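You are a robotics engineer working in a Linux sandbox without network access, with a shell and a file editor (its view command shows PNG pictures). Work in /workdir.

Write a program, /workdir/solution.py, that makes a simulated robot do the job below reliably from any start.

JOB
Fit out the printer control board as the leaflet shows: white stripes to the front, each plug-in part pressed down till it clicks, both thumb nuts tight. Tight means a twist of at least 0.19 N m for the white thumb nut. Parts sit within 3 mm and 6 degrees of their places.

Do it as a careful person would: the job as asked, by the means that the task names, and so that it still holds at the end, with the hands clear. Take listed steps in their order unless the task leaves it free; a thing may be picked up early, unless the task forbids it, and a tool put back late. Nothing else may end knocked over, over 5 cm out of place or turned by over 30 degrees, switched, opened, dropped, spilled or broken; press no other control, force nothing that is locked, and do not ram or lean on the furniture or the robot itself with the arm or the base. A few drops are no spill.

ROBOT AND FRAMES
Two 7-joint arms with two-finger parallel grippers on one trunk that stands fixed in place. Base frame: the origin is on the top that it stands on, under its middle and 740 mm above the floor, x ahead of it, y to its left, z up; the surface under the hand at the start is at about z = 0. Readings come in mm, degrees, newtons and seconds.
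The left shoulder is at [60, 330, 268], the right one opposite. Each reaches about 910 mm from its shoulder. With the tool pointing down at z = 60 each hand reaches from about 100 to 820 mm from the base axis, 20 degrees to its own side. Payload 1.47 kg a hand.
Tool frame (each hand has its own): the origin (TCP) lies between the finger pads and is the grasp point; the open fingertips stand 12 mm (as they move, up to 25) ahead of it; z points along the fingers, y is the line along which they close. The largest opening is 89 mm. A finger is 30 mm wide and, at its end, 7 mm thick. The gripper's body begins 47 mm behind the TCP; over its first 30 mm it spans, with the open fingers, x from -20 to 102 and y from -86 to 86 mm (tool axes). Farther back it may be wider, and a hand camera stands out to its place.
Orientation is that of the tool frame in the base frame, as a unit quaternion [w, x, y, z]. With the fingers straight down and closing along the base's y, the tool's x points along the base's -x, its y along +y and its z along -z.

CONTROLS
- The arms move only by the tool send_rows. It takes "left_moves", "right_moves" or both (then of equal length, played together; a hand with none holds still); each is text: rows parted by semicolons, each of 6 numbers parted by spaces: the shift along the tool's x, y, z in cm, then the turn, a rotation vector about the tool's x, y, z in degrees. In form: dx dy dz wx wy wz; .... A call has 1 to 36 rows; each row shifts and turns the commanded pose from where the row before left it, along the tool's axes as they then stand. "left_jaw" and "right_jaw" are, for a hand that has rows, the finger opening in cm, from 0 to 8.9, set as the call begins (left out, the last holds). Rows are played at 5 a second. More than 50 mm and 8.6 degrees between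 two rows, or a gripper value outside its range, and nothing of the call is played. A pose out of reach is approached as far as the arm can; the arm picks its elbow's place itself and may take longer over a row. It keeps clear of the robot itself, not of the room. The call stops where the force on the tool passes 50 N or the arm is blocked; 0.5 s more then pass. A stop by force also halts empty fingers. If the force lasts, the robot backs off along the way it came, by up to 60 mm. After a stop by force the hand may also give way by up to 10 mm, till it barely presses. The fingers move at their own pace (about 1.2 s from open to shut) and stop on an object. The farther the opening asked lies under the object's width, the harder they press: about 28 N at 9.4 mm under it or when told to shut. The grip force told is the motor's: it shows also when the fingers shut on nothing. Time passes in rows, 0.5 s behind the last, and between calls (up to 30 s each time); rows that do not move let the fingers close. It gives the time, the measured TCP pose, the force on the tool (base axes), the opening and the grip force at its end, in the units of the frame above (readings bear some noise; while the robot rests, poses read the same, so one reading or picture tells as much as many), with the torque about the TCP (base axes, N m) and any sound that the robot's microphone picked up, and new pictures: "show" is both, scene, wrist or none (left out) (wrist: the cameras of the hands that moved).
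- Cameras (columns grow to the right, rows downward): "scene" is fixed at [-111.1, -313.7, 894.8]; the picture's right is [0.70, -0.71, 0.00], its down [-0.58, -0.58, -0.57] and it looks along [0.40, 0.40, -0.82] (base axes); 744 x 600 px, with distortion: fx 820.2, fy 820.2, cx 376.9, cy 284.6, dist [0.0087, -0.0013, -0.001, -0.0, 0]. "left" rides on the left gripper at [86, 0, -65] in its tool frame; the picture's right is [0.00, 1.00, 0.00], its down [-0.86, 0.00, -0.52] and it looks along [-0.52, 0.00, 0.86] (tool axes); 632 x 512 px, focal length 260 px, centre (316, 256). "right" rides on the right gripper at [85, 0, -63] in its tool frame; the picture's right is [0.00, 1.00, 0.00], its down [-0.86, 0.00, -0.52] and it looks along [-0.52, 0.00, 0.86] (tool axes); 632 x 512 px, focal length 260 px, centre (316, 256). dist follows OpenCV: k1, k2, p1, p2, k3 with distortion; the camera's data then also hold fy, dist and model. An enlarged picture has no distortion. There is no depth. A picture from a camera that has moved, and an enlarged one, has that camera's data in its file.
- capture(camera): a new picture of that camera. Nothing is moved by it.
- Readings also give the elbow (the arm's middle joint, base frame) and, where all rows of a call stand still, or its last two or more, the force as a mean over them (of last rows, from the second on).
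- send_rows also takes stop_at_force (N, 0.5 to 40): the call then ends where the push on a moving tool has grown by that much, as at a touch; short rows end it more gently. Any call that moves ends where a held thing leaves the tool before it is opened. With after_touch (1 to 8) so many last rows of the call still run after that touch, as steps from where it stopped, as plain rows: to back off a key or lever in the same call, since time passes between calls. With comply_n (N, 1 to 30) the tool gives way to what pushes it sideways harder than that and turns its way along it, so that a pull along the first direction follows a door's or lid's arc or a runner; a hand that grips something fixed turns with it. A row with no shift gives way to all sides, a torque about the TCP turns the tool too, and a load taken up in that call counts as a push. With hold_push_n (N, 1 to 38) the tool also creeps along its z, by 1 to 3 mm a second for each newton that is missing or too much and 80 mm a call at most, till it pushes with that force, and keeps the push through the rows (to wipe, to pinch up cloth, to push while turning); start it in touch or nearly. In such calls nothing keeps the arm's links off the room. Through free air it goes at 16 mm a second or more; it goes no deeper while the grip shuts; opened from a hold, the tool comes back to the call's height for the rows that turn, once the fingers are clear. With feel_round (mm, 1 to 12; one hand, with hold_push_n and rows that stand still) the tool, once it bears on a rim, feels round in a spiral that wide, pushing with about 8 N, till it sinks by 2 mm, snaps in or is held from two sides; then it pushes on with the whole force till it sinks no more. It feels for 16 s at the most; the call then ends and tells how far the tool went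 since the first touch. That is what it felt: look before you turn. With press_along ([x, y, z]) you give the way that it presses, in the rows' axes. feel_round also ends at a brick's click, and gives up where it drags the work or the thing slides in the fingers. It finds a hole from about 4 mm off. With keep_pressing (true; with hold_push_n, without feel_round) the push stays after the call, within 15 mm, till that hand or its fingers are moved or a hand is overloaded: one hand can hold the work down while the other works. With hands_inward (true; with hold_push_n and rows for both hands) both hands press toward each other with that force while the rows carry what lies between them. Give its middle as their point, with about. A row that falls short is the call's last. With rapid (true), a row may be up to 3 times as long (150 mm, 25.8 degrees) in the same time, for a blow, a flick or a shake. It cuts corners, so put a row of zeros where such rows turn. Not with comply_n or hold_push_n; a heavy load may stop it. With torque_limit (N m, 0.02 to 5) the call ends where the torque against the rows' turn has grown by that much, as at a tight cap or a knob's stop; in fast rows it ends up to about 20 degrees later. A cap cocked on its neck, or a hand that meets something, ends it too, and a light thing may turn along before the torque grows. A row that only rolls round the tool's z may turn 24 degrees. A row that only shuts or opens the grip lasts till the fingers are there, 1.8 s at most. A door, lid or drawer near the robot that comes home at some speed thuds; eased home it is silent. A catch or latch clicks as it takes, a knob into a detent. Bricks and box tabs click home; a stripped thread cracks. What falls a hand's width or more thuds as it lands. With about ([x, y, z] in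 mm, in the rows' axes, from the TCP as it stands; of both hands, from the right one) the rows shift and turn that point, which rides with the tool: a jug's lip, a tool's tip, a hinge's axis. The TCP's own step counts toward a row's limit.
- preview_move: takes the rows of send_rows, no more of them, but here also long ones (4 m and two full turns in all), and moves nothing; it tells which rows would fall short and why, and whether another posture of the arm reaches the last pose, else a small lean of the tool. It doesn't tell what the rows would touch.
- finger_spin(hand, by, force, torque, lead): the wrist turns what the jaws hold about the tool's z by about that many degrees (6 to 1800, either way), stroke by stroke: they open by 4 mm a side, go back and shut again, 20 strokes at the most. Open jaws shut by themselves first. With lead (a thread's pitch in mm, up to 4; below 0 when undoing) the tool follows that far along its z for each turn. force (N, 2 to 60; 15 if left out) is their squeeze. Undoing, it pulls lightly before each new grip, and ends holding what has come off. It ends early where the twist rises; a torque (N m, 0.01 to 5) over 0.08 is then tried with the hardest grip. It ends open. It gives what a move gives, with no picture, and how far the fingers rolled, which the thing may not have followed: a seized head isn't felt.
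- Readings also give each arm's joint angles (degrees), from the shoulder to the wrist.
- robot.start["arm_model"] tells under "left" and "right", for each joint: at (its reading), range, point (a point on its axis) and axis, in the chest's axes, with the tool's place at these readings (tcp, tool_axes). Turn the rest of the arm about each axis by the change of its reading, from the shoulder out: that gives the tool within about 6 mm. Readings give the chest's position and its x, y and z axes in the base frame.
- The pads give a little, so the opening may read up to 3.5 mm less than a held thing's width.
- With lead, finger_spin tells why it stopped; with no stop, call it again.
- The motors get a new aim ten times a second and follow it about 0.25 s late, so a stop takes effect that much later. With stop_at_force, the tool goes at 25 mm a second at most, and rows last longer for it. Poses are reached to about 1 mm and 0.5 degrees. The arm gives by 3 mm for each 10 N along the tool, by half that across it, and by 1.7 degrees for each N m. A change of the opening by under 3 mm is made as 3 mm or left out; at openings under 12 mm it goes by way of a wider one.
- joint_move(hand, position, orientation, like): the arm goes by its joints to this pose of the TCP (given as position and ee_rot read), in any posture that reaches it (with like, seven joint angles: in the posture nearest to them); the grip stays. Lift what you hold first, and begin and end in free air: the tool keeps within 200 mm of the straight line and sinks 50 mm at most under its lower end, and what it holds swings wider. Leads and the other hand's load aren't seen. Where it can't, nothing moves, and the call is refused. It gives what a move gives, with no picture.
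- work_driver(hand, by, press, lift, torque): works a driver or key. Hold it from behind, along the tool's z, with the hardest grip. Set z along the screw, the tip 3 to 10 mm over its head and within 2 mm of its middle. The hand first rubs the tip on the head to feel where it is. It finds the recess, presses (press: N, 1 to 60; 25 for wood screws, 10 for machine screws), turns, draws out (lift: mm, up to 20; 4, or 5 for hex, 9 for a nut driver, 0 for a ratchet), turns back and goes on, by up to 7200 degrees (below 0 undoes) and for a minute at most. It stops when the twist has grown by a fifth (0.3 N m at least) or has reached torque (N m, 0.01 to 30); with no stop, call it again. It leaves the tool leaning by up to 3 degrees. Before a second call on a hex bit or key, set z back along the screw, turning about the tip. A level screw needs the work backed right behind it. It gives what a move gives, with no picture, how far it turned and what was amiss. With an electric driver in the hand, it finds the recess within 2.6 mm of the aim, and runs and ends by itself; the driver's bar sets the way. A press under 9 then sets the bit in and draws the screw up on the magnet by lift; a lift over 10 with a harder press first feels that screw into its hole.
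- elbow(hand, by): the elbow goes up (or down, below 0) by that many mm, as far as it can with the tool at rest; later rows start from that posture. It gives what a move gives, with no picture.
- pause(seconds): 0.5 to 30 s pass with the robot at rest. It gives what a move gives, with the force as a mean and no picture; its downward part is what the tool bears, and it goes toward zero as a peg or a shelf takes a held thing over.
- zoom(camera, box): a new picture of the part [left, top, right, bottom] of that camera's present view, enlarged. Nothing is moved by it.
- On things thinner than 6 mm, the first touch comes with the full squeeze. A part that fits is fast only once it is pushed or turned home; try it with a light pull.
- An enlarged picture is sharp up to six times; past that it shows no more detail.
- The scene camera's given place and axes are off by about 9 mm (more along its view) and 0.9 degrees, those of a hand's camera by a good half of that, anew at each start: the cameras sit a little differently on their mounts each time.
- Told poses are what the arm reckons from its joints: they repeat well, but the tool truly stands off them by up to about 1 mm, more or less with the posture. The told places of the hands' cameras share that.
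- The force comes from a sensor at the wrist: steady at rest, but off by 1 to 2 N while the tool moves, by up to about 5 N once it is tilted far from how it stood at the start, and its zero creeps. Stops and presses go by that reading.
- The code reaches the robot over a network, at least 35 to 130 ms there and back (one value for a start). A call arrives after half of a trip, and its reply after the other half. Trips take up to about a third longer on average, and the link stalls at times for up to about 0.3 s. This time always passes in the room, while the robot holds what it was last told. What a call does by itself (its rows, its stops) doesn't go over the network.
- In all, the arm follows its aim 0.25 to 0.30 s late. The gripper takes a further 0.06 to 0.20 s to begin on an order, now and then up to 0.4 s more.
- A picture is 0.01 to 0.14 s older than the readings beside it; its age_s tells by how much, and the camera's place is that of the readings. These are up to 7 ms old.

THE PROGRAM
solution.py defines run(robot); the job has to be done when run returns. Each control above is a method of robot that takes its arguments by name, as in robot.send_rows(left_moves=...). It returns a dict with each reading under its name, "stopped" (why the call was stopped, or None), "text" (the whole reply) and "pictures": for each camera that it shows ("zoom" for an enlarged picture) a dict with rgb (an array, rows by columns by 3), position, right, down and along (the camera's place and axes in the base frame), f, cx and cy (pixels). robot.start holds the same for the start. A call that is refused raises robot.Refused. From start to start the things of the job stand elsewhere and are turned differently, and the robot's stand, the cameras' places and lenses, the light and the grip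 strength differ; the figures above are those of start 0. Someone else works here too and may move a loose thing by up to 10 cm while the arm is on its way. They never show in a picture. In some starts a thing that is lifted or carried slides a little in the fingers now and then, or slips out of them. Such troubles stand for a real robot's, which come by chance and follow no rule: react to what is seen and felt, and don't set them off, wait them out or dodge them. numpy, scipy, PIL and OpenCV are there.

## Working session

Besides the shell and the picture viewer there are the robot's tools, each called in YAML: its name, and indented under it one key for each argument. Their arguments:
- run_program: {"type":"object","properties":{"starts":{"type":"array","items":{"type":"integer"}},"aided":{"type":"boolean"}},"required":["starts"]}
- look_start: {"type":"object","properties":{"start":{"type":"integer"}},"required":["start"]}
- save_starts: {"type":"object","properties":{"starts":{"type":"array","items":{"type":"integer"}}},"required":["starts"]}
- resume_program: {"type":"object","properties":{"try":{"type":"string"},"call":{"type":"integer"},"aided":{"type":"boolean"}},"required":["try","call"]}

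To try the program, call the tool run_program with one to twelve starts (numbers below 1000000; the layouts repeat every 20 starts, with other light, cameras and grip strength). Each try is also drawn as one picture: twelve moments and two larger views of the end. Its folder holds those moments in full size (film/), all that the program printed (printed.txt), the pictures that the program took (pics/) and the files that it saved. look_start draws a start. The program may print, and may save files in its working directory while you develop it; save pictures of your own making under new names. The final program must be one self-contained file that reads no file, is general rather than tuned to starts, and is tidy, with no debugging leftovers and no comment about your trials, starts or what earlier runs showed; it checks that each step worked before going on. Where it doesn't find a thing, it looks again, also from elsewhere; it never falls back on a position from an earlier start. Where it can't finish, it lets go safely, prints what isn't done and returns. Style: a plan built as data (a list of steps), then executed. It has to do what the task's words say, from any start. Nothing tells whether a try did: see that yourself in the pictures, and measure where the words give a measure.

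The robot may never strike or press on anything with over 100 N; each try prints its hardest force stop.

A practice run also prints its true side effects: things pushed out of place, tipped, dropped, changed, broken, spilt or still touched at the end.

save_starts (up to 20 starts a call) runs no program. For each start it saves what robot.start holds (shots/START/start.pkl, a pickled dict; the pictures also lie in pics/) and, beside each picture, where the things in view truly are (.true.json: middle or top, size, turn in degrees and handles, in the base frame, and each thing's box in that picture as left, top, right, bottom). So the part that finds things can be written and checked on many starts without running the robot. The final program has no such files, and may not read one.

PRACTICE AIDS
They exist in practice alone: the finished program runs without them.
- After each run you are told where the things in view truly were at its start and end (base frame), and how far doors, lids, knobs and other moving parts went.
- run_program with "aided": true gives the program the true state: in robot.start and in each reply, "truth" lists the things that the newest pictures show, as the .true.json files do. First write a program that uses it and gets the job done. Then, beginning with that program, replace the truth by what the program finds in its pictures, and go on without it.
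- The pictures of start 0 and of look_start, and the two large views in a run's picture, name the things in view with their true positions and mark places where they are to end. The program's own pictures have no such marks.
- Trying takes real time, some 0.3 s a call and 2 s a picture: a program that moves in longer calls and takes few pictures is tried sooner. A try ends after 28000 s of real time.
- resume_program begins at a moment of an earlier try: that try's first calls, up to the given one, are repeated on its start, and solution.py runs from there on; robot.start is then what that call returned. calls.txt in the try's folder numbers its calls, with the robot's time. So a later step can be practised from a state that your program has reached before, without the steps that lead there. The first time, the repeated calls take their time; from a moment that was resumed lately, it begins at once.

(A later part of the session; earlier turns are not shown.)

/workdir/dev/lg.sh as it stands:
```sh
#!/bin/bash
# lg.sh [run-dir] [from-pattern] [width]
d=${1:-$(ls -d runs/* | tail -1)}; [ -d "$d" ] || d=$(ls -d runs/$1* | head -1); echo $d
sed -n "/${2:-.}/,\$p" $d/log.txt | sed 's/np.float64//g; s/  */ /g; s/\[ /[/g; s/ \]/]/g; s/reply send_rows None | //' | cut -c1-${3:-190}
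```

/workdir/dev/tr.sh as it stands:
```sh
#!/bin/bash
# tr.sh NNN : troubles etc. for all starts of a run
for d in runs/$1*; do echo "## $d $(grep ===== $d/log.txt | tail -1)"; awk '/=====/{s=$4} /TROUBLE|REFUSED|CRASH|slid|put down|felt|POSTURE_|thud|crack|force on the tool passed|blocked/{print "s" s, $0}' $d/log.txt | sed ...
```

```bash
cd /workdir; bash dev/tr.sh 040 130 | grep -v "slid?" | head -90
```

```text
## runs/040_start15 [1201 2084s] ===== 15 END cpu 383 real 1633
s0 [150 167s] TROUBLE the green driver has slid in the fingers
s1 [189 241s] put down left [220. 164.02 9.81]
s1 [215 291s] put down right [280.98 200. 9.81]
s1 [263 356s] TROUBLE the green driver has slid in the fingers
s2 [323 447s] TROUBLE the green driver has slid in the fingers
s3 [373 534s] put down right [212.24 167.24 9.81]
s4 [471 681s] TROUBLE the purple driver slipped out of the fingers
s4 [497 720s] TROUBLE the purple driver slipped out of the fingers
s4 [545 781s] TROUBLE the fingers did not get a proper hold of the purple driver
s4 [559 810s] TROUBLE the fingers did not get a proper hold of the purple driver
s4 [603 867s] put down right [283.85 175. 11.35]
s4 [616 888s] TROUBLE the purple driver slipped out of the fingers
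s5 [707 1033s] felt [-0.74 -0.88 2.81 -0.14 -0.89 0.05] [-3.3 -2.8 9.4]
s6 [731 1069s] TROUBLE the blue fuse does not lie where and as it did
s6 [736 1081s] REFUSED joint_move it found no way there; nothing moved right [21 -51 17 144 20 84 -90] [19 -65 62 171 58 70 -59] [
s6 [739 1084s] REFUSED joint_move it found no way there; nothing moved right [20 -61 50 164 48 73 -67] [19 -65 62 171 58 70 -59] [
s6 [740 1085s] REFUSED joint_move it found no way there; nothing moved right [18 -71 49 166 46 81 -58] [19 -65 62 171 58 70 -59] [
s6 [740 1085s] TROUBLE the right arm's moves were refused
s6 [753 1107s] TROUBLE the blue fuse slipped out of the fingers
s6 [780 1159s] put down left [370. 159.47 2.9]
s6 [834 1254s] felt [-0.36 -0.26 2.54 0.73 -0.65 -0.04] [-1. -10.8 12.9]
s7 [872 1316s] put down right [286.76 183.24 6.54]
s7 [889 1342s] reply joint_move stopped (right hand): the held thing left the tool; the commanded pose is now the measured one | h
s7 [889 1342s] TROUBLE the wide terminal block slipped out of the fingers
s7 [936 1418s] put down right [286.76 166.76 6.52]
s7 [954 1445s] reply joint_move stopped (right hand): the held thing left the tool; the commanded pose is now the measured one | h
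s7 [954 1445s] TROUBLE the wide terminal block slipped out of the fingers
s9 [1090 1641s] felt [-0.26 0.04 3.51 1.84 -1.9 -0.06] [0.3 -0.8 -0.2]
## runs/040_start16 [766 1366s] ===== 15 END cpu 182 real 1011
s0 [118 124s] TROUBLE the fingers did not get a proper hold of the green driver
s0 [124 132s] TROUBLE the green driver does not lie where and as it did
s2 [247 303s] put down right [180.98 125. 9.81]
s3 [336 427s] TROUBLE the purple driver has slid in the fingers
s5 [445 594s] felt [-0.15 -0.12 2.58 -0.81 -0.8 -0.93] [1. -3.9 9.2]
s6 [489 667s] felt [-0.63 -0.43 3.44 -0.11 -0.55 0.97] [-2. 4.7 6.2]
s9 [604 828s] put down right [195. 100. 0.3]
s9 [637 888s] felt [-0.23 0.11 1.89 0.11 0.34 0.27] [1.3 -1.8 4.8]
## runs/040_start17 [750 1368s] ===== 15 END cpu 205 real 1030
s0 [117 123s] REFUSED joint_move it found no way there; nothing moved right [51 -8 10 155 18 24 -46] [35 2 -1 145 64 62 24] [240 2
s1 [195 227s] TROUBLE the green driver has slid in the fingers
s1 [209 262s] felt [-0.48 0.28 0.53 0.84 -1.77 -0.14] [0.2 -0.5 0.9]
s5 [402 528s] felt [0.19 0.54 2.81 0.36 -0.7 -0.09] [1.1 -1.5 6.9]
s6 [455 619s] felt [0.48 -0.22 2.19 -1.35 -1.12 0.77] [2.2 -7.3 9.5]
s8 [529 736s] put down left [203.24 -108.23 6.25]
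s9 [619 880s] felt [-0. -0.14 3.14 0.21 -0.8 -0.75] [-1. -0.1 1.5]
## runs/040_start20 [433 713s] ===== 2 green driver cpu 244 real 705
s0 [112 123s] TROUBLE the fingers did not get a proper hold of the green driver
s0 [118 130s] TROUBLE the green driver does not lie where and as it did
s0 [165 206s] felt [0.02 3.64 0.95 2.2 0.14 -0.42] [0.4 0.3 2.8]
s0 [173 214s] TROUBLE the green driver does not show in its place
s0 [179 232s] TROUBLE the green driver does not lie where and as it did
s0 [196 264s] TROUBLE the green driver does not lie where and as it did
s0 [213 302s] TROUBLE the green driver does not lie where and as it did
s0 [230 350s] TROUBLE the green driver does not lie where and as it did
s0 [250 398s] TROUBLE the green driver does not lie where and as it did
s0 [285 483s] felt [7.44 -5.97 7.32 0.23 -0.3 -1.16] [1. 0.1 6.3]
s0 [291 491s] TROUBLE the green driver has slid in the fingers
s0 [317 535s] TROUBLE the green driver did not click
s0 [350 593s] felt [-0.29 2.47 0.11 1.07 1.12 0.24] [1.7 6.9 7.8]
s1 [398 662s] TROUBLE the green driver has slid in the fingers
s1 [401 679s] REFUSED joint_move it found no way there; nothing moved left [99 -38 -10 153 -36 74 -66] [82 -69 -7 118 -22 116 -84]
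s2 [456 752s] put down right [195. 89.02 9.81]
s2 [505 834s] felt [-1.22 3.28 0.23 1.08 0.05 -0.15] [-0.8 0.3 1.6]
s2 [514 842s] TROUBLE the green driver does not show in its place
s2 [521 851s] TROUBLE the green driver does not lie where and as it did
s2 [536 895s] TROUBLE the green driver does not lie where and as it did
s2 [552 955s] TROUBLE the green driver does not lie where and as it did
s2 [567 1005s] TROUBLE the green driver does not lie where and as it did
s2 [583 1054s] TROUBLE the green driver does not lie where and as it did
s2 [601 1119s] TROUBLE the green driver does not lie where and as it did
s2 [622 1174s] TROUBLE the green driver does not lie where and as it did
s2 [642 1228s] TROUBLE the green driver does not lie where and as it did
s2 [654 1273s] TROUBLE the green driver does not lie where and as it did
s2 [669 1317s] TROUBLE the green driver does not lie where and as it did
s2 [688 1357s] TROUBLE the green driver does not lie where and as it did
## runs/040_start21 [788 1408s] ===== 15 END cpu 210 real 1083
s2 [221 274s] put down left [162.24 -132.76 11.11]
s5 [449 596s] felt [0.73 -0.65 3.35 -0.24 0.79 -0.32] [0.2 -0.6 0.7]
s6 [524 726s] felt [0.51 -0.38 3.65 -0.6 -0.96 0.5] [2.8 4.1 8.1]
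s9 [649 912s] felt [-0.09 -0.18 1.74 0.36 0.61 0.76] [0.5 -1.4 8.9]
## runs/040_start22 [924 1649s] ===== 15 END cpu 280 real 1298
s0 [137 152s] put down right [187.24 117.24 9.81]
s0 [178 210s] TROUBLE the green driver has slid in the fingers
s0 [193 244s] felt [-0.4 -0.28 1.8 0.52 -0.59 -1.94] [-2.4 -1.4 9.4]
s1 [223 304s] put down right [187.24 17.24 9.81]
s1 [270 385s] felt [-0.28 -0.22 1.56 0.59 -0.44 -0.53] [6.3 0.9 3.8]
s3 [331 458s] TROUBLE the fingers did not get a proper hold of the purple driver
s3 [337 466s] TROUBLE the purple driver does not lie where and as it did
s3 [368 506s] put down left [220. 114.02 9.81]
```

```bash
cd /workdir && bash dev/lg.sh 040_start20 "===== 2 " 170 | grep -v " rec " | head -50
```

```text
runs/040_start20
[433 713s] ===== 2 green driver cpu 244 real 705
[451 742s] pick right [23.31 2.23 23.11 0. -75.96 0.] [13.3 73.1] 6
[454 750s] closed 13.6 [-0.4 -0.3 0.1] [0.27 -0.27 -0.14 -0.01 -0.23 -0.06]
[456 752s] twins [(0.71, 536), (0.4, 420)]
[456 752s] slid? 127 [0.04 0.06 -7.44] 0.71 False
[456 752s] load 128 [-2.94 0. -1.85 0. -0.53 0.] [0.36 -0.2 -0.04] 1.0
[456 752s] put down right [195. 89.02 9.81]
[468 771s] pick right [18.14 0. -5. 127.28 0. -127.28] [20.3 29.4] 6
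[471 777s] closed 20.0 [0.4 -0.7 0.9] [0.07 0.19 -0.31 -0.28 -0.12 0.11]
[473 779s] twins [(0.89, 791), (0.68, 716)]
[473 779s] load 130 [-0.34 -0. 0.14 0. 0.59 0.] [0.07 -0.22 0.01] 0.89
[473 779s] meet -0.2 [396.91 -152.38 89.17] [-0.1 0.63 -0.77] 2.2 0
[480 790s] twins [(0.87, 1768), (0.65, 1542)]
[480 790s] load 131 [-0.65 0. 0.94 -0. -0.06 0.] [0.16 -0.06 -0.06] [-0.41 -0.7 1.21] 0.87
[483 794s] closed 13.6 13.3 [0.6 0.1 0.4] [-1.3 1. -0.9] [0.13 -0. 0.11 -0.11 -0.21 -0.01]
[487 796s] twins [(0.84, 1512), (0.78, 1366)]
[487 796s] load 132 [-0.87 -0. 0.1 -0. 0.47 -0.] [0.28 -0.14 -0.01] [0.36 0.16 -0.5] 0.84
[489 800s] POSTURE [26.4 -2.9 11.7 141. 2.4 41.4 -53.6] [37.73 -2.6 0.26 140.81 1.74 41.45 -53.16]
[492 803s] load 133 [-0.24 -0. 0.06 -0. 1.24 -0.] [-0. -0. -0.01] [0.04 1.1 0.51] 0.66
[493 804s] above [-0.58 -0.34 8.82 -0.06 0.16 -0.14]
[494 806s] in? [0.44 0.41 6.43 -0.3 0.24 -0.14] [-2.3 1.7 7.7]
[496 806s] slid? 134 [0.01 -0.01 0.77] 0.52 False
[502 814s] slid? 135 [0.23 1.57 3.51] 0.57 True
[502 814s] load 136 [-0.13 -0. -1.34 0. -3.51 0.] [0. -0.01 0.] [0.48 -2.76 -1.33] [0.46 0.74 1.03] 0.57
[503 826s] above [0.22 -0.09 8.32 0.19 -0.2 -0.14]
[504 828s] in? [0.65 0.47 5.22 0.11 -0.28 -0.13] [-1.5 1.4 4.9]
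[505 834s] reply send_rows stopped in row 2 (left hand): it sank and bears again, or is held from two sides; the commanded pose is now the measured one | the left tool we
[505 834s] felt [-1.22 3.28 0.23 1.08 0.05 -0.15] [-0.8 0.3 1.6]
[510 838s] heard: snap
[510 838s] pressed [-5.1 4.4 20.5]
[511 839s] left at [-0.7 3.2 -0.89 1.41 -0.28 0.] [0.9 -1.6 4.6]
[514 842s] in place 137 [-1.74 0.52 -0.08 -0.03 5.15 0.23] [(0.23, 600), (0.17, 478)]
[514 842s] TROUBLE the green driver does not show in its place
[521 851s] TROUBLE the green driver does not lie where and as it did
[536 895s] TROUBLE the green driver does not lie where and as it did
[552 955s] TROUBLE the green driver does not lie where and as it did
[567 1005s] TROUBLE the green driver does not lie where and as it did
[583 1054s] TROUBLE the green driver does not lie where and as it did
[601 1119s] TROUBLE the green driver does not lie where and as it did
[622 1174s] TROUBLE the green driver does not lie where and as it did
[642 1228s] TROUBLE the green driver does not lie where and as it did
[654 1273s] TROUBLE the green driver does not lie where and as it did
[669 1317s] TROUBLE the green driver does not lie where and as it did
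[685 1357s] POSTURE [44.8 -4. -6.5 141.8 -0.2 41.4 -51.4] [54.83 -4.28 -16.76 142.03 -1.32 41.05 -50.53]
[688 1357s] TROUBLE the green driver does not lie where and as it did
```

```bash
cd /workdir && bash dev/lg.sh 040_start20 "." 200 | grep -v " rec " | head -42; grep -h -A6 calib runs/040_start21/log.txt | head -6 | cut -c1-200
```

```text
runs/040_start20
[37 40s] calib [[-0.38 -0.8 0.28 -0.48 0.13 -0.18]
 [-0.5 -0.3 0.01 -0.19 0.15 -0.26]
 [-5.58 -2.3 -2.17 -0.03 0.13 0.17]
 [-0.02 0.03 -0.05 0.11 -0.44 -0.12]
 [0.01 -0. -0.16 0.06 -0.08 -0.13]] [-0. 0.06 -0.02 0.19 -0.34 0.05 -0.42 0.27 0. 0.07 0.07 0.09 0.07 -0.04 0.09 0.1 -0.02 -0.02] 0.6007947424728718
[103 108s] ===== 0 green driver cpu 42 real 153
[108 115s] pick right [18.14 0. -5. 127.28 0. -127.28] [20.3 29.4] 6
[111 122s] closed 0.0 [0.1 0.1 0.7] [0.14 0.39 0.62 -0.14 0.27 0.05]
[112 123s] TROUBLE the fingers did not get a proper hold of the green driver
[118 130s] TROUBLE the green driver does not lie where and as it did
[133 154s] pick right [22.24 0. -5. 127.28 0. -127.28] [20.3 20.8] 6
[136 161s] closed 20.4 [0.2 -0.3 0.5] [-0.13 -0.03 -0.03 -0.14 -0.14 -0.03]
[138 163s] twins [(0.78, 839), (0.66, 740)]
[138 163s] load 053 [-0.58 -0. -0.21 -0. 0.81 0.] [-0.55 -0.16 0.11] 0.78
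[138 163s] meet -0.2 [365.12 -150.56 90.14] [-0.27 0.7 -0.67] 2.3 0
[145 174s] twins [(0.91, 1811), (0.67, 1567)]
[145 174s] load 054 [-0.67 0. 1.32 -0. -1.4 -0.] [-1.46 -0.44 -0.06] [-0.56 -0.67 0.88] 0.91
[148 178s] closed 13.6 13.3 [-0.1 0. 0.5] [0.6 0.7 -1.6] [0.11 -0.26 0.21 -0.11 -0.13 0.01]
[152 181s] twins [(0.88, 1324), (0.71, 1119)]
[152 181s] load 055 [-0.32 0. -0.35 0. -0. -0.] [1.08 -1.58 -0.16] [0.65 0.52 -0.24] 0.88
[158 188s] load 056 [0.21 0. 0.06 -0. -1.03 -0.] [0. -0.03 -0.33] [-0.23 1.14 1.17] 0.69
[159 189s] above [0.34 -0.13 8.34 0.09 0.13 -0.17]
[160 191s] in? [0.62 0.78 6.15 -0.07 0.13 -0.09] [-2. 1.7 7.2]
[162 192s] load 057 [-0.3 0. 0.15 -0. 1.31 0.] [0. -0.02 -0.12] [-0.07 1.27 0.88] 0.79
[163 193s] above [0.02 0.07 8.59 0.09 -0.02 0.07]
[164 194s] in? [0.76 0.63 6.49 0.01 -0.1 0.07] [-1.9 0.2 7.3]
[165 206s] reply send_rows stopped in row 2 (left hand): it sank and bears again, or is held from two sides; the commanded pose is now the measured one | the left tool went since the first touch: [1.4
[165 206s] felt [0.02 3.64 0.95 2.2 0.14 -0.42] [0.4 0.3 2.8]
[169 210s] heard: snap
[169 210s] pressed [-3.3 3.7 18.4]
[170 210s] left at [0.3 3.86 -0.66 2.36 0.14 -0.59] [2. 0.4 5.6]
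[173 214s] in place 058 [-1.46 -0.46 -0.07 -0.13 4.57 -0.22] [(0.25, 404), (0.18, 317)]
[173 214s] TROUBLE the green driver does not show in its place
[179 232s] TROUBLE the green driver does not lie where and as it did
[196 264s] TROUBLE the green driver does not lie where and as it did
[213 302s] TROUBLE the green driver does not lie where and as it did
[230 350s] TROUBLE the green driver does not lie where and as it did
[250 398s] TROUBLE the green driver does not lie where and as it did
[269 445s] pick left [0. 2.23 38.35 180. 0. 0.] [13.3 84.5] 6
[272 461s] closed 13.6 [0.3 0.4 0.7] [-0.28 0.03 0.22 0.01 -0.14 0.16]
[273 463s] heard: pop
[38 40s] calib [[-0.26 -0.21 -0.01 -0.13  0.07  0.03]
 [-0.2  -0.72  0.16 -0.33  0.11  0.12]
 [-1.34 -0.39 -0.55  0.   -0.   -0.13]
 [ 0.02 -0.01 -0.08  0.11 -0.93  0.17]
 [ 0.01  0.01  0.05  0.07 -0.46  0.15]] [ 0.26 -0.24  0.08 -0.15  0.04 -0.    0.35 -0.28  0.02 -0.14 -0.24  0.1  -0.32  0.46 -0.25  0.    0.26  0.11] 0.8878504672897196
[42 45s]   rec 002 1 [467.  56.] -> fan bridge [466.8 -11.5   9.1] up[-0.02  0.01  1.  ] q0.90
```

```bash
cd /workdir && for d in runs/040* runs/032* runs/029* runs/027*; do echo $d $(grep -m1 "> board" $d/log.txt | sed 's/.*-> //') $(grep -A4 calib $d/log.txt | sed -n '3p') $(grep -A4 calib $d/log.txt | sed -n '5p' | awk '{print substr($NF,1,4)}'); done; ls runs/040_start20/pics | head -40 | tr '\n' ' '; sed -n '/^def recognise/,$p' dev/src/45_recognise.py; python3 dev/show.py 040_start20 1
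```

```text
runs/040_start15 board [255.3 -15.8 31.4] up[ 0. -0. 1.] q0.62 [ 4.05 -1.2 -0.41 -0.03 0.03 0.01] 0.87
runs/040_start16 board [351.3 28.4 32.5] up[-0. -0.02 1. ] q0.69 [-1.43 4.14 -1.22 0.24 -0.03 -0.2 ] 0.84
runs/040_start17 board [355.6 -69.2 31.4] up[-0. -0. 1.] q0.80 [ 0.69 -0.24 -0.16 0. -0.02 -0.13] 0.87
runs/040_start20 board [354.5 73.6 33.1] up[ 0.01 -0.01 1. ] q0.63 [-5.58 -2.3 -2.17 -0.03 0.13 0.17] 0.60
runs/040_start21 board [355.2 78.6 31.4] up[ 0. -0. 1.] q0.66 [-1.34 -0.39 -0.55 0. -0. -0.13] 0.88
runs/040_start22 board [310.3 -66.6 31.4] up[-0. 0. 1.] q0.53 [ 3.59 -4.9 -0. -0.01 -0.02 0.04] 0.89
runs/032_start14 board [352.9 78.9 31.4] up[ 0. -0. 1.] q0.67 [-1.27 2. -0.43 -0.03 -0.03 -0.21] 0.83
runs/032_start15 board [255.6 -16.2 31.4] up[ 0. -0. 1.] q0.61 [ 3.72 -1.84 -0.57 -0.04 0. -0.28] 0.88
runs/032_start16 board [351.6 28.4 32.4] up[ 0. -0.02 1. ] q0.69 [-1.34 3.76 -1.16 0.25 -0.01 -0.27] 0.85
runs/032_start17 board [354.7 -68.7 31.4] up[-0. -0. 1.] q0.79 [ 1. 0.57 -0.13 -0.02 0.01 -0.08] 0.87
runs/032_start18 board [354.4 77.3 31.4] up[ 0. -0. 1.] q0.85 [-2.68 0.52 -0.46 -0.02 -0.02 -0.02] 0.89
runs/032_start19 board [352.4 -18.7 31.4] up[-0. -0. 1.] q0.80 [ 1.35 2.29 -0.72 -0.05 -0.02 0.04] 0.85
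runs/029_start10 board [356.9 30.5 31.4] up[ 0. -0. 1.] q0.73 [ 0.7 -2.26 -0.7 -0.03 -0.03 0.07] 0.91
runs/029_start11 board [306.6 30.3 31.4] up[-0. -0. 1.] q0.78 [ 0.43 -1.51 -0.61 -0.02 -0.03 -0.17] 0.88
runs/029_start12 board [305.9 26.8 31.4] up[0. 0. 1.] q0.75 [-3.06 -1.11 -0.08 -0.03 -0.02 -0.22] 0.85
runs/029_start13 board [306.4 -17.5 31.4] up[-0. 0. 1.] q0.70 [ 2.33 -1.51 -0.69 -0.03 -0.03 0.11] 0.85
runs/029_start9 board [352.9 -21. 31.4] up[ 0. -0. 1.] q0.78 [-0.68 1.65 -0.62 -0.04 -0.04 -0.03] 0.86
runs/027_start4 board [307.2 79.4 31.4] up[-0. 0. 1.] q0.66 [-0.45 -2.06 -0.54 0. -0.03 0.02] 0.87
runs/027_start5 board [355.9 -19.8 31.4] up[ 0. -0. 1.] q0.76 [ 0.06 -0.56 -0.58 -0.02 0.02 -0.02] 0.87
runs/027_start6 board [350.5 -22.9 33.6] up[ 0.01 -0.02 1. ] q0.75 [-3.2 4.9 -2.37 0.09 0.13 -0.22] 0.56
runs/027_start7 board [355.2 83.2 31.4] up[-0. -0. 1.] q0.66 [ 2.82 -0.37 -0.44 -0.03 -0.01 -0.07] 0.86
runs/027_start8 board [306.3 35.6 33.4] up[-0.02 -0.01 1. ] q0.54 [ 4.76 -1.03 -2.26 0.12 -0.34 -0.68] 0.80
000_left.json 000_left.png 000_right.json 000_right.png 000_scene.json 000_scene.png 002_left.json 002_left.png 004_right.json 004_right.png 005_left.json 005_left.png 006_right.json 006_right.png 010_left.json 010_left.png 011_zoom.json 011_zoom.png 016_zoom.json 016_zoom.png 017_left.json 017_left.png 024_zoom.json 024_zoom.png 025_left.json 025_left.png 027_zoom.json 027_zoom.png 028_left.json 028_left.png 032_zoom.json 032_zoom.png 033_right.json 033_right.png 035_zoom.json 035_zoom.png 036_right.json 036_right.png 042_zoom.json 042_zoom.png def recognise(shots, kinds, point, levels=(0,), known=None):
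    """The thing of one of these kinds that explains the shots best near a point, or None."""
    ranked = [sorted(guesses(*shots[0], kind, point, level), key=lambda guess: -guess[0])[:4]
              for kind in kinds for level in levels]
    top, found = max((group[0][0] for group in ranked), default=0), []
    likely = [guess for group in ranked for score, guess in group if score > max(0.6 * group[0][0], 0.35 * top, 1)]
    for guess in likely + [known] * bool(known):
        size = guess.kind.shape.radius
        sigmas, reaches = (5, 5, 2.5, 150 / size, 150 / size, 12), (size / 14 + 1.5, 2, 1.2, 0.7, 0.5)
        found.append(settled(refine(shots, guess, sigmas, reaches)))
    best = max(found, key=Thing.merit, default=None)
    twins = [Thing(best.kind, best.pose @ turn(Z, angle)) for angle in best.kind.twins] if best else []
    found += [settled(refine(shots, twin, (1, 1, 1, 5, 5, 5), (1.2, 0.7, 0.5))) for twin in twins]
    return max(found, key=Thing.merit, default=None)
```

View /workdir/view/a.png

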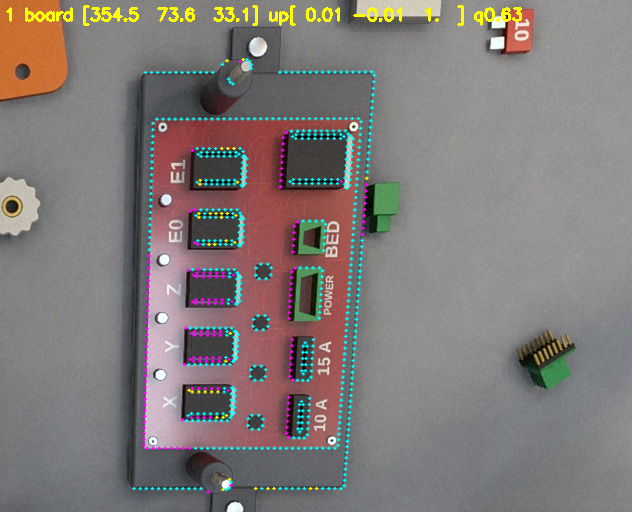

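```bash
cd /workdir && wc -l dev/src/*.py && cat dev/src/60_lookout.py
```

```text
   110 dev/src/00_head.py
    96 dev/src/10_solids.py
   181 dev/src/20_vision.py
   160 dev/src/30_catalogue.py
   156 dev/src/40_room.py
   209 dev/src/45_recognise.py
   355 dev/src/50_arms.py
   288 dev/src/60_lookout.py
    93 dev/src/70_grips.py
   259 dev/src/75_hands.py
   212 dev/src/80_fitting.py
    38 dev/src/90_plan.py
  2157 total


# ---------------------------------------------------------------- looking round

STATIONS = ((480, 100), (150, 120), (240, 340), (490, 350), (660, 130))
Overview = namedtuple("Overview", "arm view hidden table light")


def cube_round(point, half_side):
    return np.array(list(itertools.product((-1, 1), repeat=3))) * half_side + point


def mount_from_fingers(arm, view):
    """The camera's mount, from where the open fingers show in its picture."""
    sight = Sight(view, fingers_shape(arm.opening), lambda values: inverse(arm.mount @ twist(values)))
    fit = fit_edges([sight], (8, 8, 8, 0.1, 0.1, 0.3), (15, 12, 8, 5, 3, 2, 1, 0.7))
    return arm.mount @ twist(fit.values * (fit.support() > 0.4))


class Lookout:
    """Keeps the room's list of things true to what the hands' cameras see."""

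    def __init__(self, rig):
        self.rig, self.room = rig, rig.room
        self.board = None
        self.room.open_up(lambda points: gap_between(np.pad(points, ((0, 0), (0, 1)))[:, None], rig.stand[rig.stand[:, 2] < 330]) < 44)

    def others(self, arm, view, point, without=()):
        """The known shapes that may hide a point or show behind it, each with its placing in the view."""
        near = [(thing.kind.shape, thing.pose) for thing in self.room.things
                if thing not in without and thing.distance(point[None])[0] < 50]
        near += [(fingers_shape(hand.opening), hand.pose) for hand in self.rig.arms
                 if hand is arm or np.linalg.norm(hand.pose[:3, 3] - point) < 100]
        return [(shape, inverse(view.pose) @ pose) for shape, pose in near]

    def is_over_board(self, point):
        return self.board.distance(np.array([[*point[:2], 5]]))[0] < -4

    def overview(self, arm):
        """A whole picture and what its pixels show. It also sets the camera's colour balance."""
        view = self.rig.look(arm)
        other = self.rig.other(arm)
        links = np.r_[arm.column, other.column, arm.balls(arm.joints[None])[0][0]] - (0, 0, 0, MARGIN)
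        hidden = ball_silhouettes(view, np.r_[MAST, links, other.body()[len(other.column):]])
        hidden |= grown(silhouette(view, fingers_shape(arm.opening).solids, arm.pose), 5)
        hidden[int(view.project(carry(arm.pose, (22, 0, -32)))[1]):] = True
        table = self.room.bare_table(view, hidden)
        if table.mean() > 0.05:
            arm.gains = PAINTS["table"] / np.median(view.rgb[table], axis=0)
            view = View(view.picture, arm.pose, arm.mount, arm.gains)
        return Overview(arm, view, hidden, table, table_light(view, table))

    def study(self, overview, kinds, point, known=None):
        """The thing of one of these kinds at a point, from an enlarged picture and those of a known thing; or None."""
        column, row = np.clip(overview.view.project(point), 0, overview.view.size - 1).astype(int)
        half_side = max(kind.shape.radius for kind in kinds) * 0.7 + 10
        view = self.rig.zoom(overview.arm, cube_round(point, half_side), overview.light[row, column])
        if view is None:
            return None
        shots = [Shot(view, self.others(overview.arm, view, point, without=[known]))]
        levels = (0, PCB_TOP, SOCKET_TOP) if self.board and self.is_over_board(point) else (0,)
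        thing = recognise(shots + list(known.shots[:2] if known else ()), kinds, point, levels, known)
        if known and known.shots and not (thing and thing.quality > SURE):
            thing = max([thing, recognise(shots, kinds, point, levels, known)], key=lambda found: found.quality if found else 0)
        return thing if thing and thing.quality > LIKELY else None

    def review(self, overview, is_wanted):
        """Forgets the things that are gone from their places, and studies anew those that are wanted or unsure."""
        view, seen = overview.view, []
        for thing in [thing for thing in self.room.things if not thing.fixed]:
            outline = silhouette(view, thing.kind.shape.solids, thing.pose)
            if thing not in self.room.things or outline.sum() < 20 or not view.shows(view.project(thing.middle), 10) or overview.hidden[outline].mean() > 0.3:
                continue
            if overview.table[outline].mean() > 0.5:
                self.room.things.remove(thing)
                self.room.last_seen[thing.kind] = thing.middle
            elif is_wanted(thing):
                again = self.study(overview, lookalikes(thing.kind), thing.middle, thing)
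                if again:
                    vars(thing).update(vars(again))
                    self.room.note(thing)
                    seen.append(thing)
                elif len(thing.shots) < 2:
                    thing.quality *= 0.8
        return seen

    def discover(self, overview, within, sought):
        """Studies the spots of colour that no known thing explains; on the board, only those like the kind sought."""
        view, tried = overview.view, []
        masks, board = paint_masks(view, overview.light), silhouette(view, BOARD.shape.solids, self.board.pose)
        for name in masks:
            alike = [solid for solid in BOARD.shape.solids if solid.paint == PAINT[{"red": "pcb"}.get(name, name)]]
            masks[name] &= ~grown(silhouette(view, alike, self.board.pose) if sought and sought.colours.startswith(name) else board, 3)
        while True:
            new = ~grown(self.room.silhouettes(view, [self.board]) | overview.hidden, 3)
            spots = spots_in(view, {name: mask & new for name, mask in masks.items()}, overview.table | board)
            spot = next((spot for spot in spots if kinds_like(spot) and within(spot.point)
                         and all(np.linalg.norm(spot.point - point) > 12 for point in tried)), None)
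            if spot is None:
                return
            tried.append(spot.point)
            thing = self.study(overview, kinds_like(spot), spot.point)
            if thing:
                self.room.note(thing)

    def scan(self, arm, centre, radius, is_wanted=Thing.is_doubtful, sought=None):
        """Takes in what the camera sees within a radius of the centre. Returns the known things that it saw anew."""
        def within(point):
            return np.linalg.norm((point - centre)[:2]) < radius

        overview = self.overview(arm)
        seen = self.review(overview, lambda thing: within(thing.middle) and is_wanted(thing))
        self.discover(overview, within, sought)
        unconfirmed = [thing for thing in self.room.things if len(thing.shots) == 1 and not thing.fixed]
        known = grown(self.room.silhouettes(overview.view, unconfirmed), 7)
        self.room.carve(overview.view, (overview.table | known) & ~overview.hidden)
        return [thing for thing in seen if thing in self.room.things]

    def tour(self, offset=(0, 0)):
        """Takes each camera over its half of the table, and yields its arm at each station."""
        for arm in self.rig.arms:
            self.rig.step_aside(self.rig.other(arm))
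            for x, y in np.add(STATIONS, offset):
                station = np.array([min(x, self.room.far_edge() - 80), y * arm.side, 470])
                if self.rig.go_to_any(arm, viewpoints(arm, station, 0)):
                    yield arm

    def find_board(self):
        for arm in itertools.chain(self.rig.arms, self.tour(), self.tour((-40, -60))):
            _, view, hidden, table, light = overview = self.overview(arm)
            self.room.carve(view, table)
            for spot in spots_in(view, {"red": grown(paint_masks(view, light)["red"] & ~hidden, 3)}, table):
                board = 130 < spot.length < 210 and self.study(overview, [BOARD], spot.point)
                if board:
                    board.fixed = True
                    return board
        raise Trouble("the board is nowhere to be seen")

    def calibrate(self):
        """Finds the board, and how the cameras truly sit, from pictures of the board and of the fingers."""
        rig, arms = self.rig, self.rig.arms
        for arm in arms:
            rig.glide(arm, shift(0, 0, max(400 - arm.pose[2, 3], 0)) @ arm.pose, pace=45, opening=WIDEST)
            arm.mount = mount_from_fingers(arm, rig.look(arm))
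        self.board = board = self.find_board()
        self.room.things.append(board)
        sights, sigmas = [], [3, 3, 3, 0.6, 0.6, 0.6] * 2 + [10, 10, 1, 0.1, 0.1, 3] + [0.15, 0.15, 0.3, 2, 2, 2] * 2

        def add_sights(arm, first):
            own = 6 * arms.index(arm)
            view = rig.zoom(arm, carry(board.pose, BOARD.shape.corners[:8]))
            overview = self.overview(arm)
            self.room.carve(overview.view, overview.table)
            sights.append(Sight(overview.view, fingers_shape(arm.opening), lambda values: inverse(
                arm.mount @ twist(values[own:][:6])) @ about(Z * 5, twist(values[18 + own:][:6]))))
            sights.append(Sight(view, BOARD.shape, lambda values: inverse(
                shift(values[first:][:3]) @ view.pose @ twist(values[own:][:6])) @ board.pose @ twist(values[12:18])))
            sigmas.extend([0.3] * 3)

        for arm in arms:
            rig.step_aside(rig.other(arm))
            for bearing in (-85, 0, 85):
                if rig.go_to_any(arm, viewpoints(arm, board.middle, 450, 20, (bearing - 20, bearing, bearing + 20))):
                    add_sights(arm, len(sigmas))
        fit = fit_edges(sights, sigmas, (6, 4, 2.5, 1.5, 1, 0.7))
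        log("calib", fit.values[:30].reshape(-1, 6), fit.values[30:], fit.support())
        if fit.support() < 0.4:
            raise Trouble("the cameras could not be calibrated on the board")
        for index, arm in enumerate(arms):
            arm.mount = arm.mount @ twist(fit.values[6 * index:][:6])
        board.pose = board.pose @ twist(fit.values[12:18])

    def survey(self):
        for arm in self.tour():
            self.scan(arm, np.clip(carry(arm.pose, arm.mount[:3, 3]) - X * 30, -270, (400, 270, 0)), 230)

    def circle(self, point):
        """Takes a camera round a point, and yields its arm at each place from which it looks at the point."""
        rig = self.rig
        for slant, bearing in ((12, 0), (28, 180), (28, 90), (28, 270), (35, 0)):
            strokes = [[pose] for distance in (340, 420)
                       for pose in viewpoints(rig.arms[0], point, distance, slant, bearing + np.array((-30, 0, 30)))]
            approach = rig.best_approach([arm for arm in rig.arms if not arm.load], strokes, np.repeat((0, 1.5), 3), WIDEST)
            if approach:
                rig.get_to(approach, WIDEST)
                yield approach.arm

    def loose(self, kind):
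        """The loose things of a kind: first any that lies on the board, then the surest."""
        things = [thing for thing in self.room.things if thing.kind is kind and not thing.fixed and thing.quality > LIKELY]
        return sorted(things, key=lambda thing: -thing.quality - self.is_over_board(thing.middle))

    def find(self, kind, count):
        """The loose things of a kind. While fewer than count are known, it searches, first where one was last seen."""
        places = [self.room.last_seen[kind]] if kind in self.room.last_seen else []
        similar = [thing for thing in self.room.things if thing.kind in lookalikes(kind) and not thing.fixed]
        places += [thing.middle for thing in similar if thing.is_doubtful()] + [self.board.middle]
        looks = itertools.chain(*map(self.circle, places), self.tour((-40, -60)), self.tour((50, 110)))
        while len(self.loose(kind)) < count and (arm := next(looks, None)):
            self.scan(arm, arm.gaze(), 260, lambda thing: thing.kind in lookalikes(kind), kind)
        if not self.loose(kind):
            raise Trouble(f"no {kind.name} is to be found")
        return self.loose(kind)

    def shows_in_place(self, arm, thing, tolerance=2.5):
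        """Whether the thing shows where it should be, and no better when turned round."""
        view = self.rig.zoom(arm, cube_round(thing.middle, thing.kind.shape.radius * 0.7 + 10))
        shots = [Shot(view, self.others(arm, view, thing.middle, [thing]))]

        def turned(angle):
            return refine(shots, Thing(thing.kind, thing.pose @ turn(Z, angle)), (0.7, 0.7, 0.7, 2, 2, 2), (2, 1.2, 0.7, 0.5))

        found = max(map(turned, range(0, NUT.period, 5) if thing.kind is NUT else (0,)), key=lambda tried: tried.quality)
        twins = [turned(angle) for angle in thing.kind.twins]
        log(" in place", dump("sights", [(view, thing.kind.shape, inverse(view.pose) @ found.pose, shots[0].others)]),
            difference(thing.pose, found.pose), [(round(t.quality, 2), round(t.weight)) for t in (found, *twins)])
        return (found.quality > 0.3 and np.linalg.norm(found.middle - thing.middle) < tolerance
                and all(twin.merit() < 1.3 * found.merit() for twin in twins))

    def watch(self, arm):
        """Brings the other hand's camera to where it sees the arm's load from another side. Returns that arm, or None."""
        helper, point = self.rig.other(arm), carry(arm.pose, arm.load.middle)
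        bearings = heading(arm.pose[:3, 0]) + np.arange(-100, 101, 20)
        poses = [pose for distance in (250, 310, 380) for pose in viewpoints(helper, point, distance, 60, bearings)]
        lines = np.linspace(point, [carry(pose, helper.mount[:3, 3]) for pose in poses], 20, axis=1)[:, 3:]
        hidden = self.room.distance_to_unknown(lines.reshape(-1, 3)).reshape(len(poses), -1).min(1) < 5
        self.rig.set_jaws(helper, WIDEST)
        return helper if self.rig.go_to_any(helper, poses, np.repeat((0, 1, 2), len(bearings)) + 9 * hidden) else None

    def find_load(self, arm, helper=None, on_board=False):
        """Finds how the load lies between the flat pads, where it can slide and turn in their plane but hardly skew.

        Returns its pose as the helper reckons it, and the board's pose as the arm reckons it.
        """
        load, board = arm.load, self.board
        kind, centre, shots = load.kind, carry(arm.pose, load.middle), []
        axes = shift(load.middle) @ aligning(Z, (load.middle - arm.mount[:3, 3]) * (1, 0, 1))
        spots = [(x, 0, 0) for x, _ in STUDS.values()] if kind is BRIDGE else [kind.shape.middle]
        for hand, spot in itertools.product([arm, helper] if helper else [arm], spots):
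            point = carry(arm.pose @ load.pose, spot)
            view = self.rig.zoom(hand, cube_round(point - 8 * on_board * Z, min(kind.shape.radius * 0.7, 25) + 7 + 8 * on_board))
            if view:
                shots.append((hand, view, self.others(hand, view, point), self.others(hand, view, point, [board])))

        # The values: slide across and along the line of sight, turn, two skews, the cameras' errors, the board's twist.
        def slid(values, skewed=1):
            move = twist([values[0], 0, values[1], values[3] * skewed, values[2], values[4] * skewed])
            return arm.pose @ axes @ move @ inverse(axes)

        def board_pose(values):
            return about(centre, twist(values[9:])) @ board.pose

        def placing(hand, view, pose_for):
            return lambda values: (inverse(view.pose) @ shift(arm.pose[:3, 1] * values[5] if hand is arm else values[6:9])
                                   @ pose_for(values))

        def fitted(guess, depth_sigma):
            sights = [Sight(view, kind.shape, placing(hand, view, lambda values: slid(values) @ guess), others)
                      for hand, view, others, _ in shots]
            if on_board:
                sights += [Sight(view, BOARD.shape, placing(hand, view, board_pose), others + [(kind.shape, sight.placing(np.zeros(15)))])
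                           for (hand, view, _, others), sight in zip(shots, sights)]
            skew = 0.1 if on_board else 1.2
            fit = fit_edges(sights, (3, depth_sigma, 5, skew, skew, 0.4, *[0.7] * 6, 0.2, 0.2, 0.2), (3, 2, 1.2, 0.7, 0.5, 0.4))
            found = Thing(kind, inverse(arm.pose) @ slid(fit.values, 0) @ guess, fit.support(slice(len(shots))))
            found.weight = sum(colour_match(sight.view, sight.others, Thing(kind, sight.view.pose @ sight.placing(fit.values)))[0]
                               for sight in sights[:len(shots)]) + 1
            found.sights = [(s.view, s.shape, s.placing(fit.values), s.others) for s in sights]  # dev
            return found, fit.values

        tries = [fitted(load.pose @ turn(Z, angle), 3 if helper else 0.25) for angle in (0, *kind.twins * (not on_board))]
        if len(tries) > 1: log("  twins", [(round(t.quality, 2), round(t.weight)) for t, _ in tries])
        found, values = max(tries, key=lambda tried: tried[0].merit())
        if found.quality < 0.65 or abs(values[0]) > 1 or abs(values[2]) > 3:
            log("  slid?", dump("sights", found.sights), values[:3], round(found.quality, 2), bool(helper))
            if on_board and not helper and self.watch(arm):
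                return self.find_load(arm, self.rig.other(arm), on_board)
            others = [fitted(inverse(arm.pose) @ slid([*start, 0, 0]) @ found.pose, 3)
                      for start in itertools.product((0, -4, 4), (0, -4, 4), (0, -16, 16))]
            better = [tried for tried in others if tried[0].quality > found.quality + (0 if helper else 0.15)]
            found, values = max(better + [(found, values)], key=lambda tried: tried[0].merit() * tried[0].quality)
        log("  load", dump("sights", found.sights), difference(load.pose, found.pose), values[3:6],
            values[6:9] if helper else "", values[9:12] if on_board else "", round(found.quality, 2))
        if found.quality < 0.4:
            load.quality = 0
            raise Trouble(f"the {kind.name} lies askew in the fingers")
        arm.load = found
        return shift(values[6:9]) @ arm.pose @ found.pose, board_pose(values)
```

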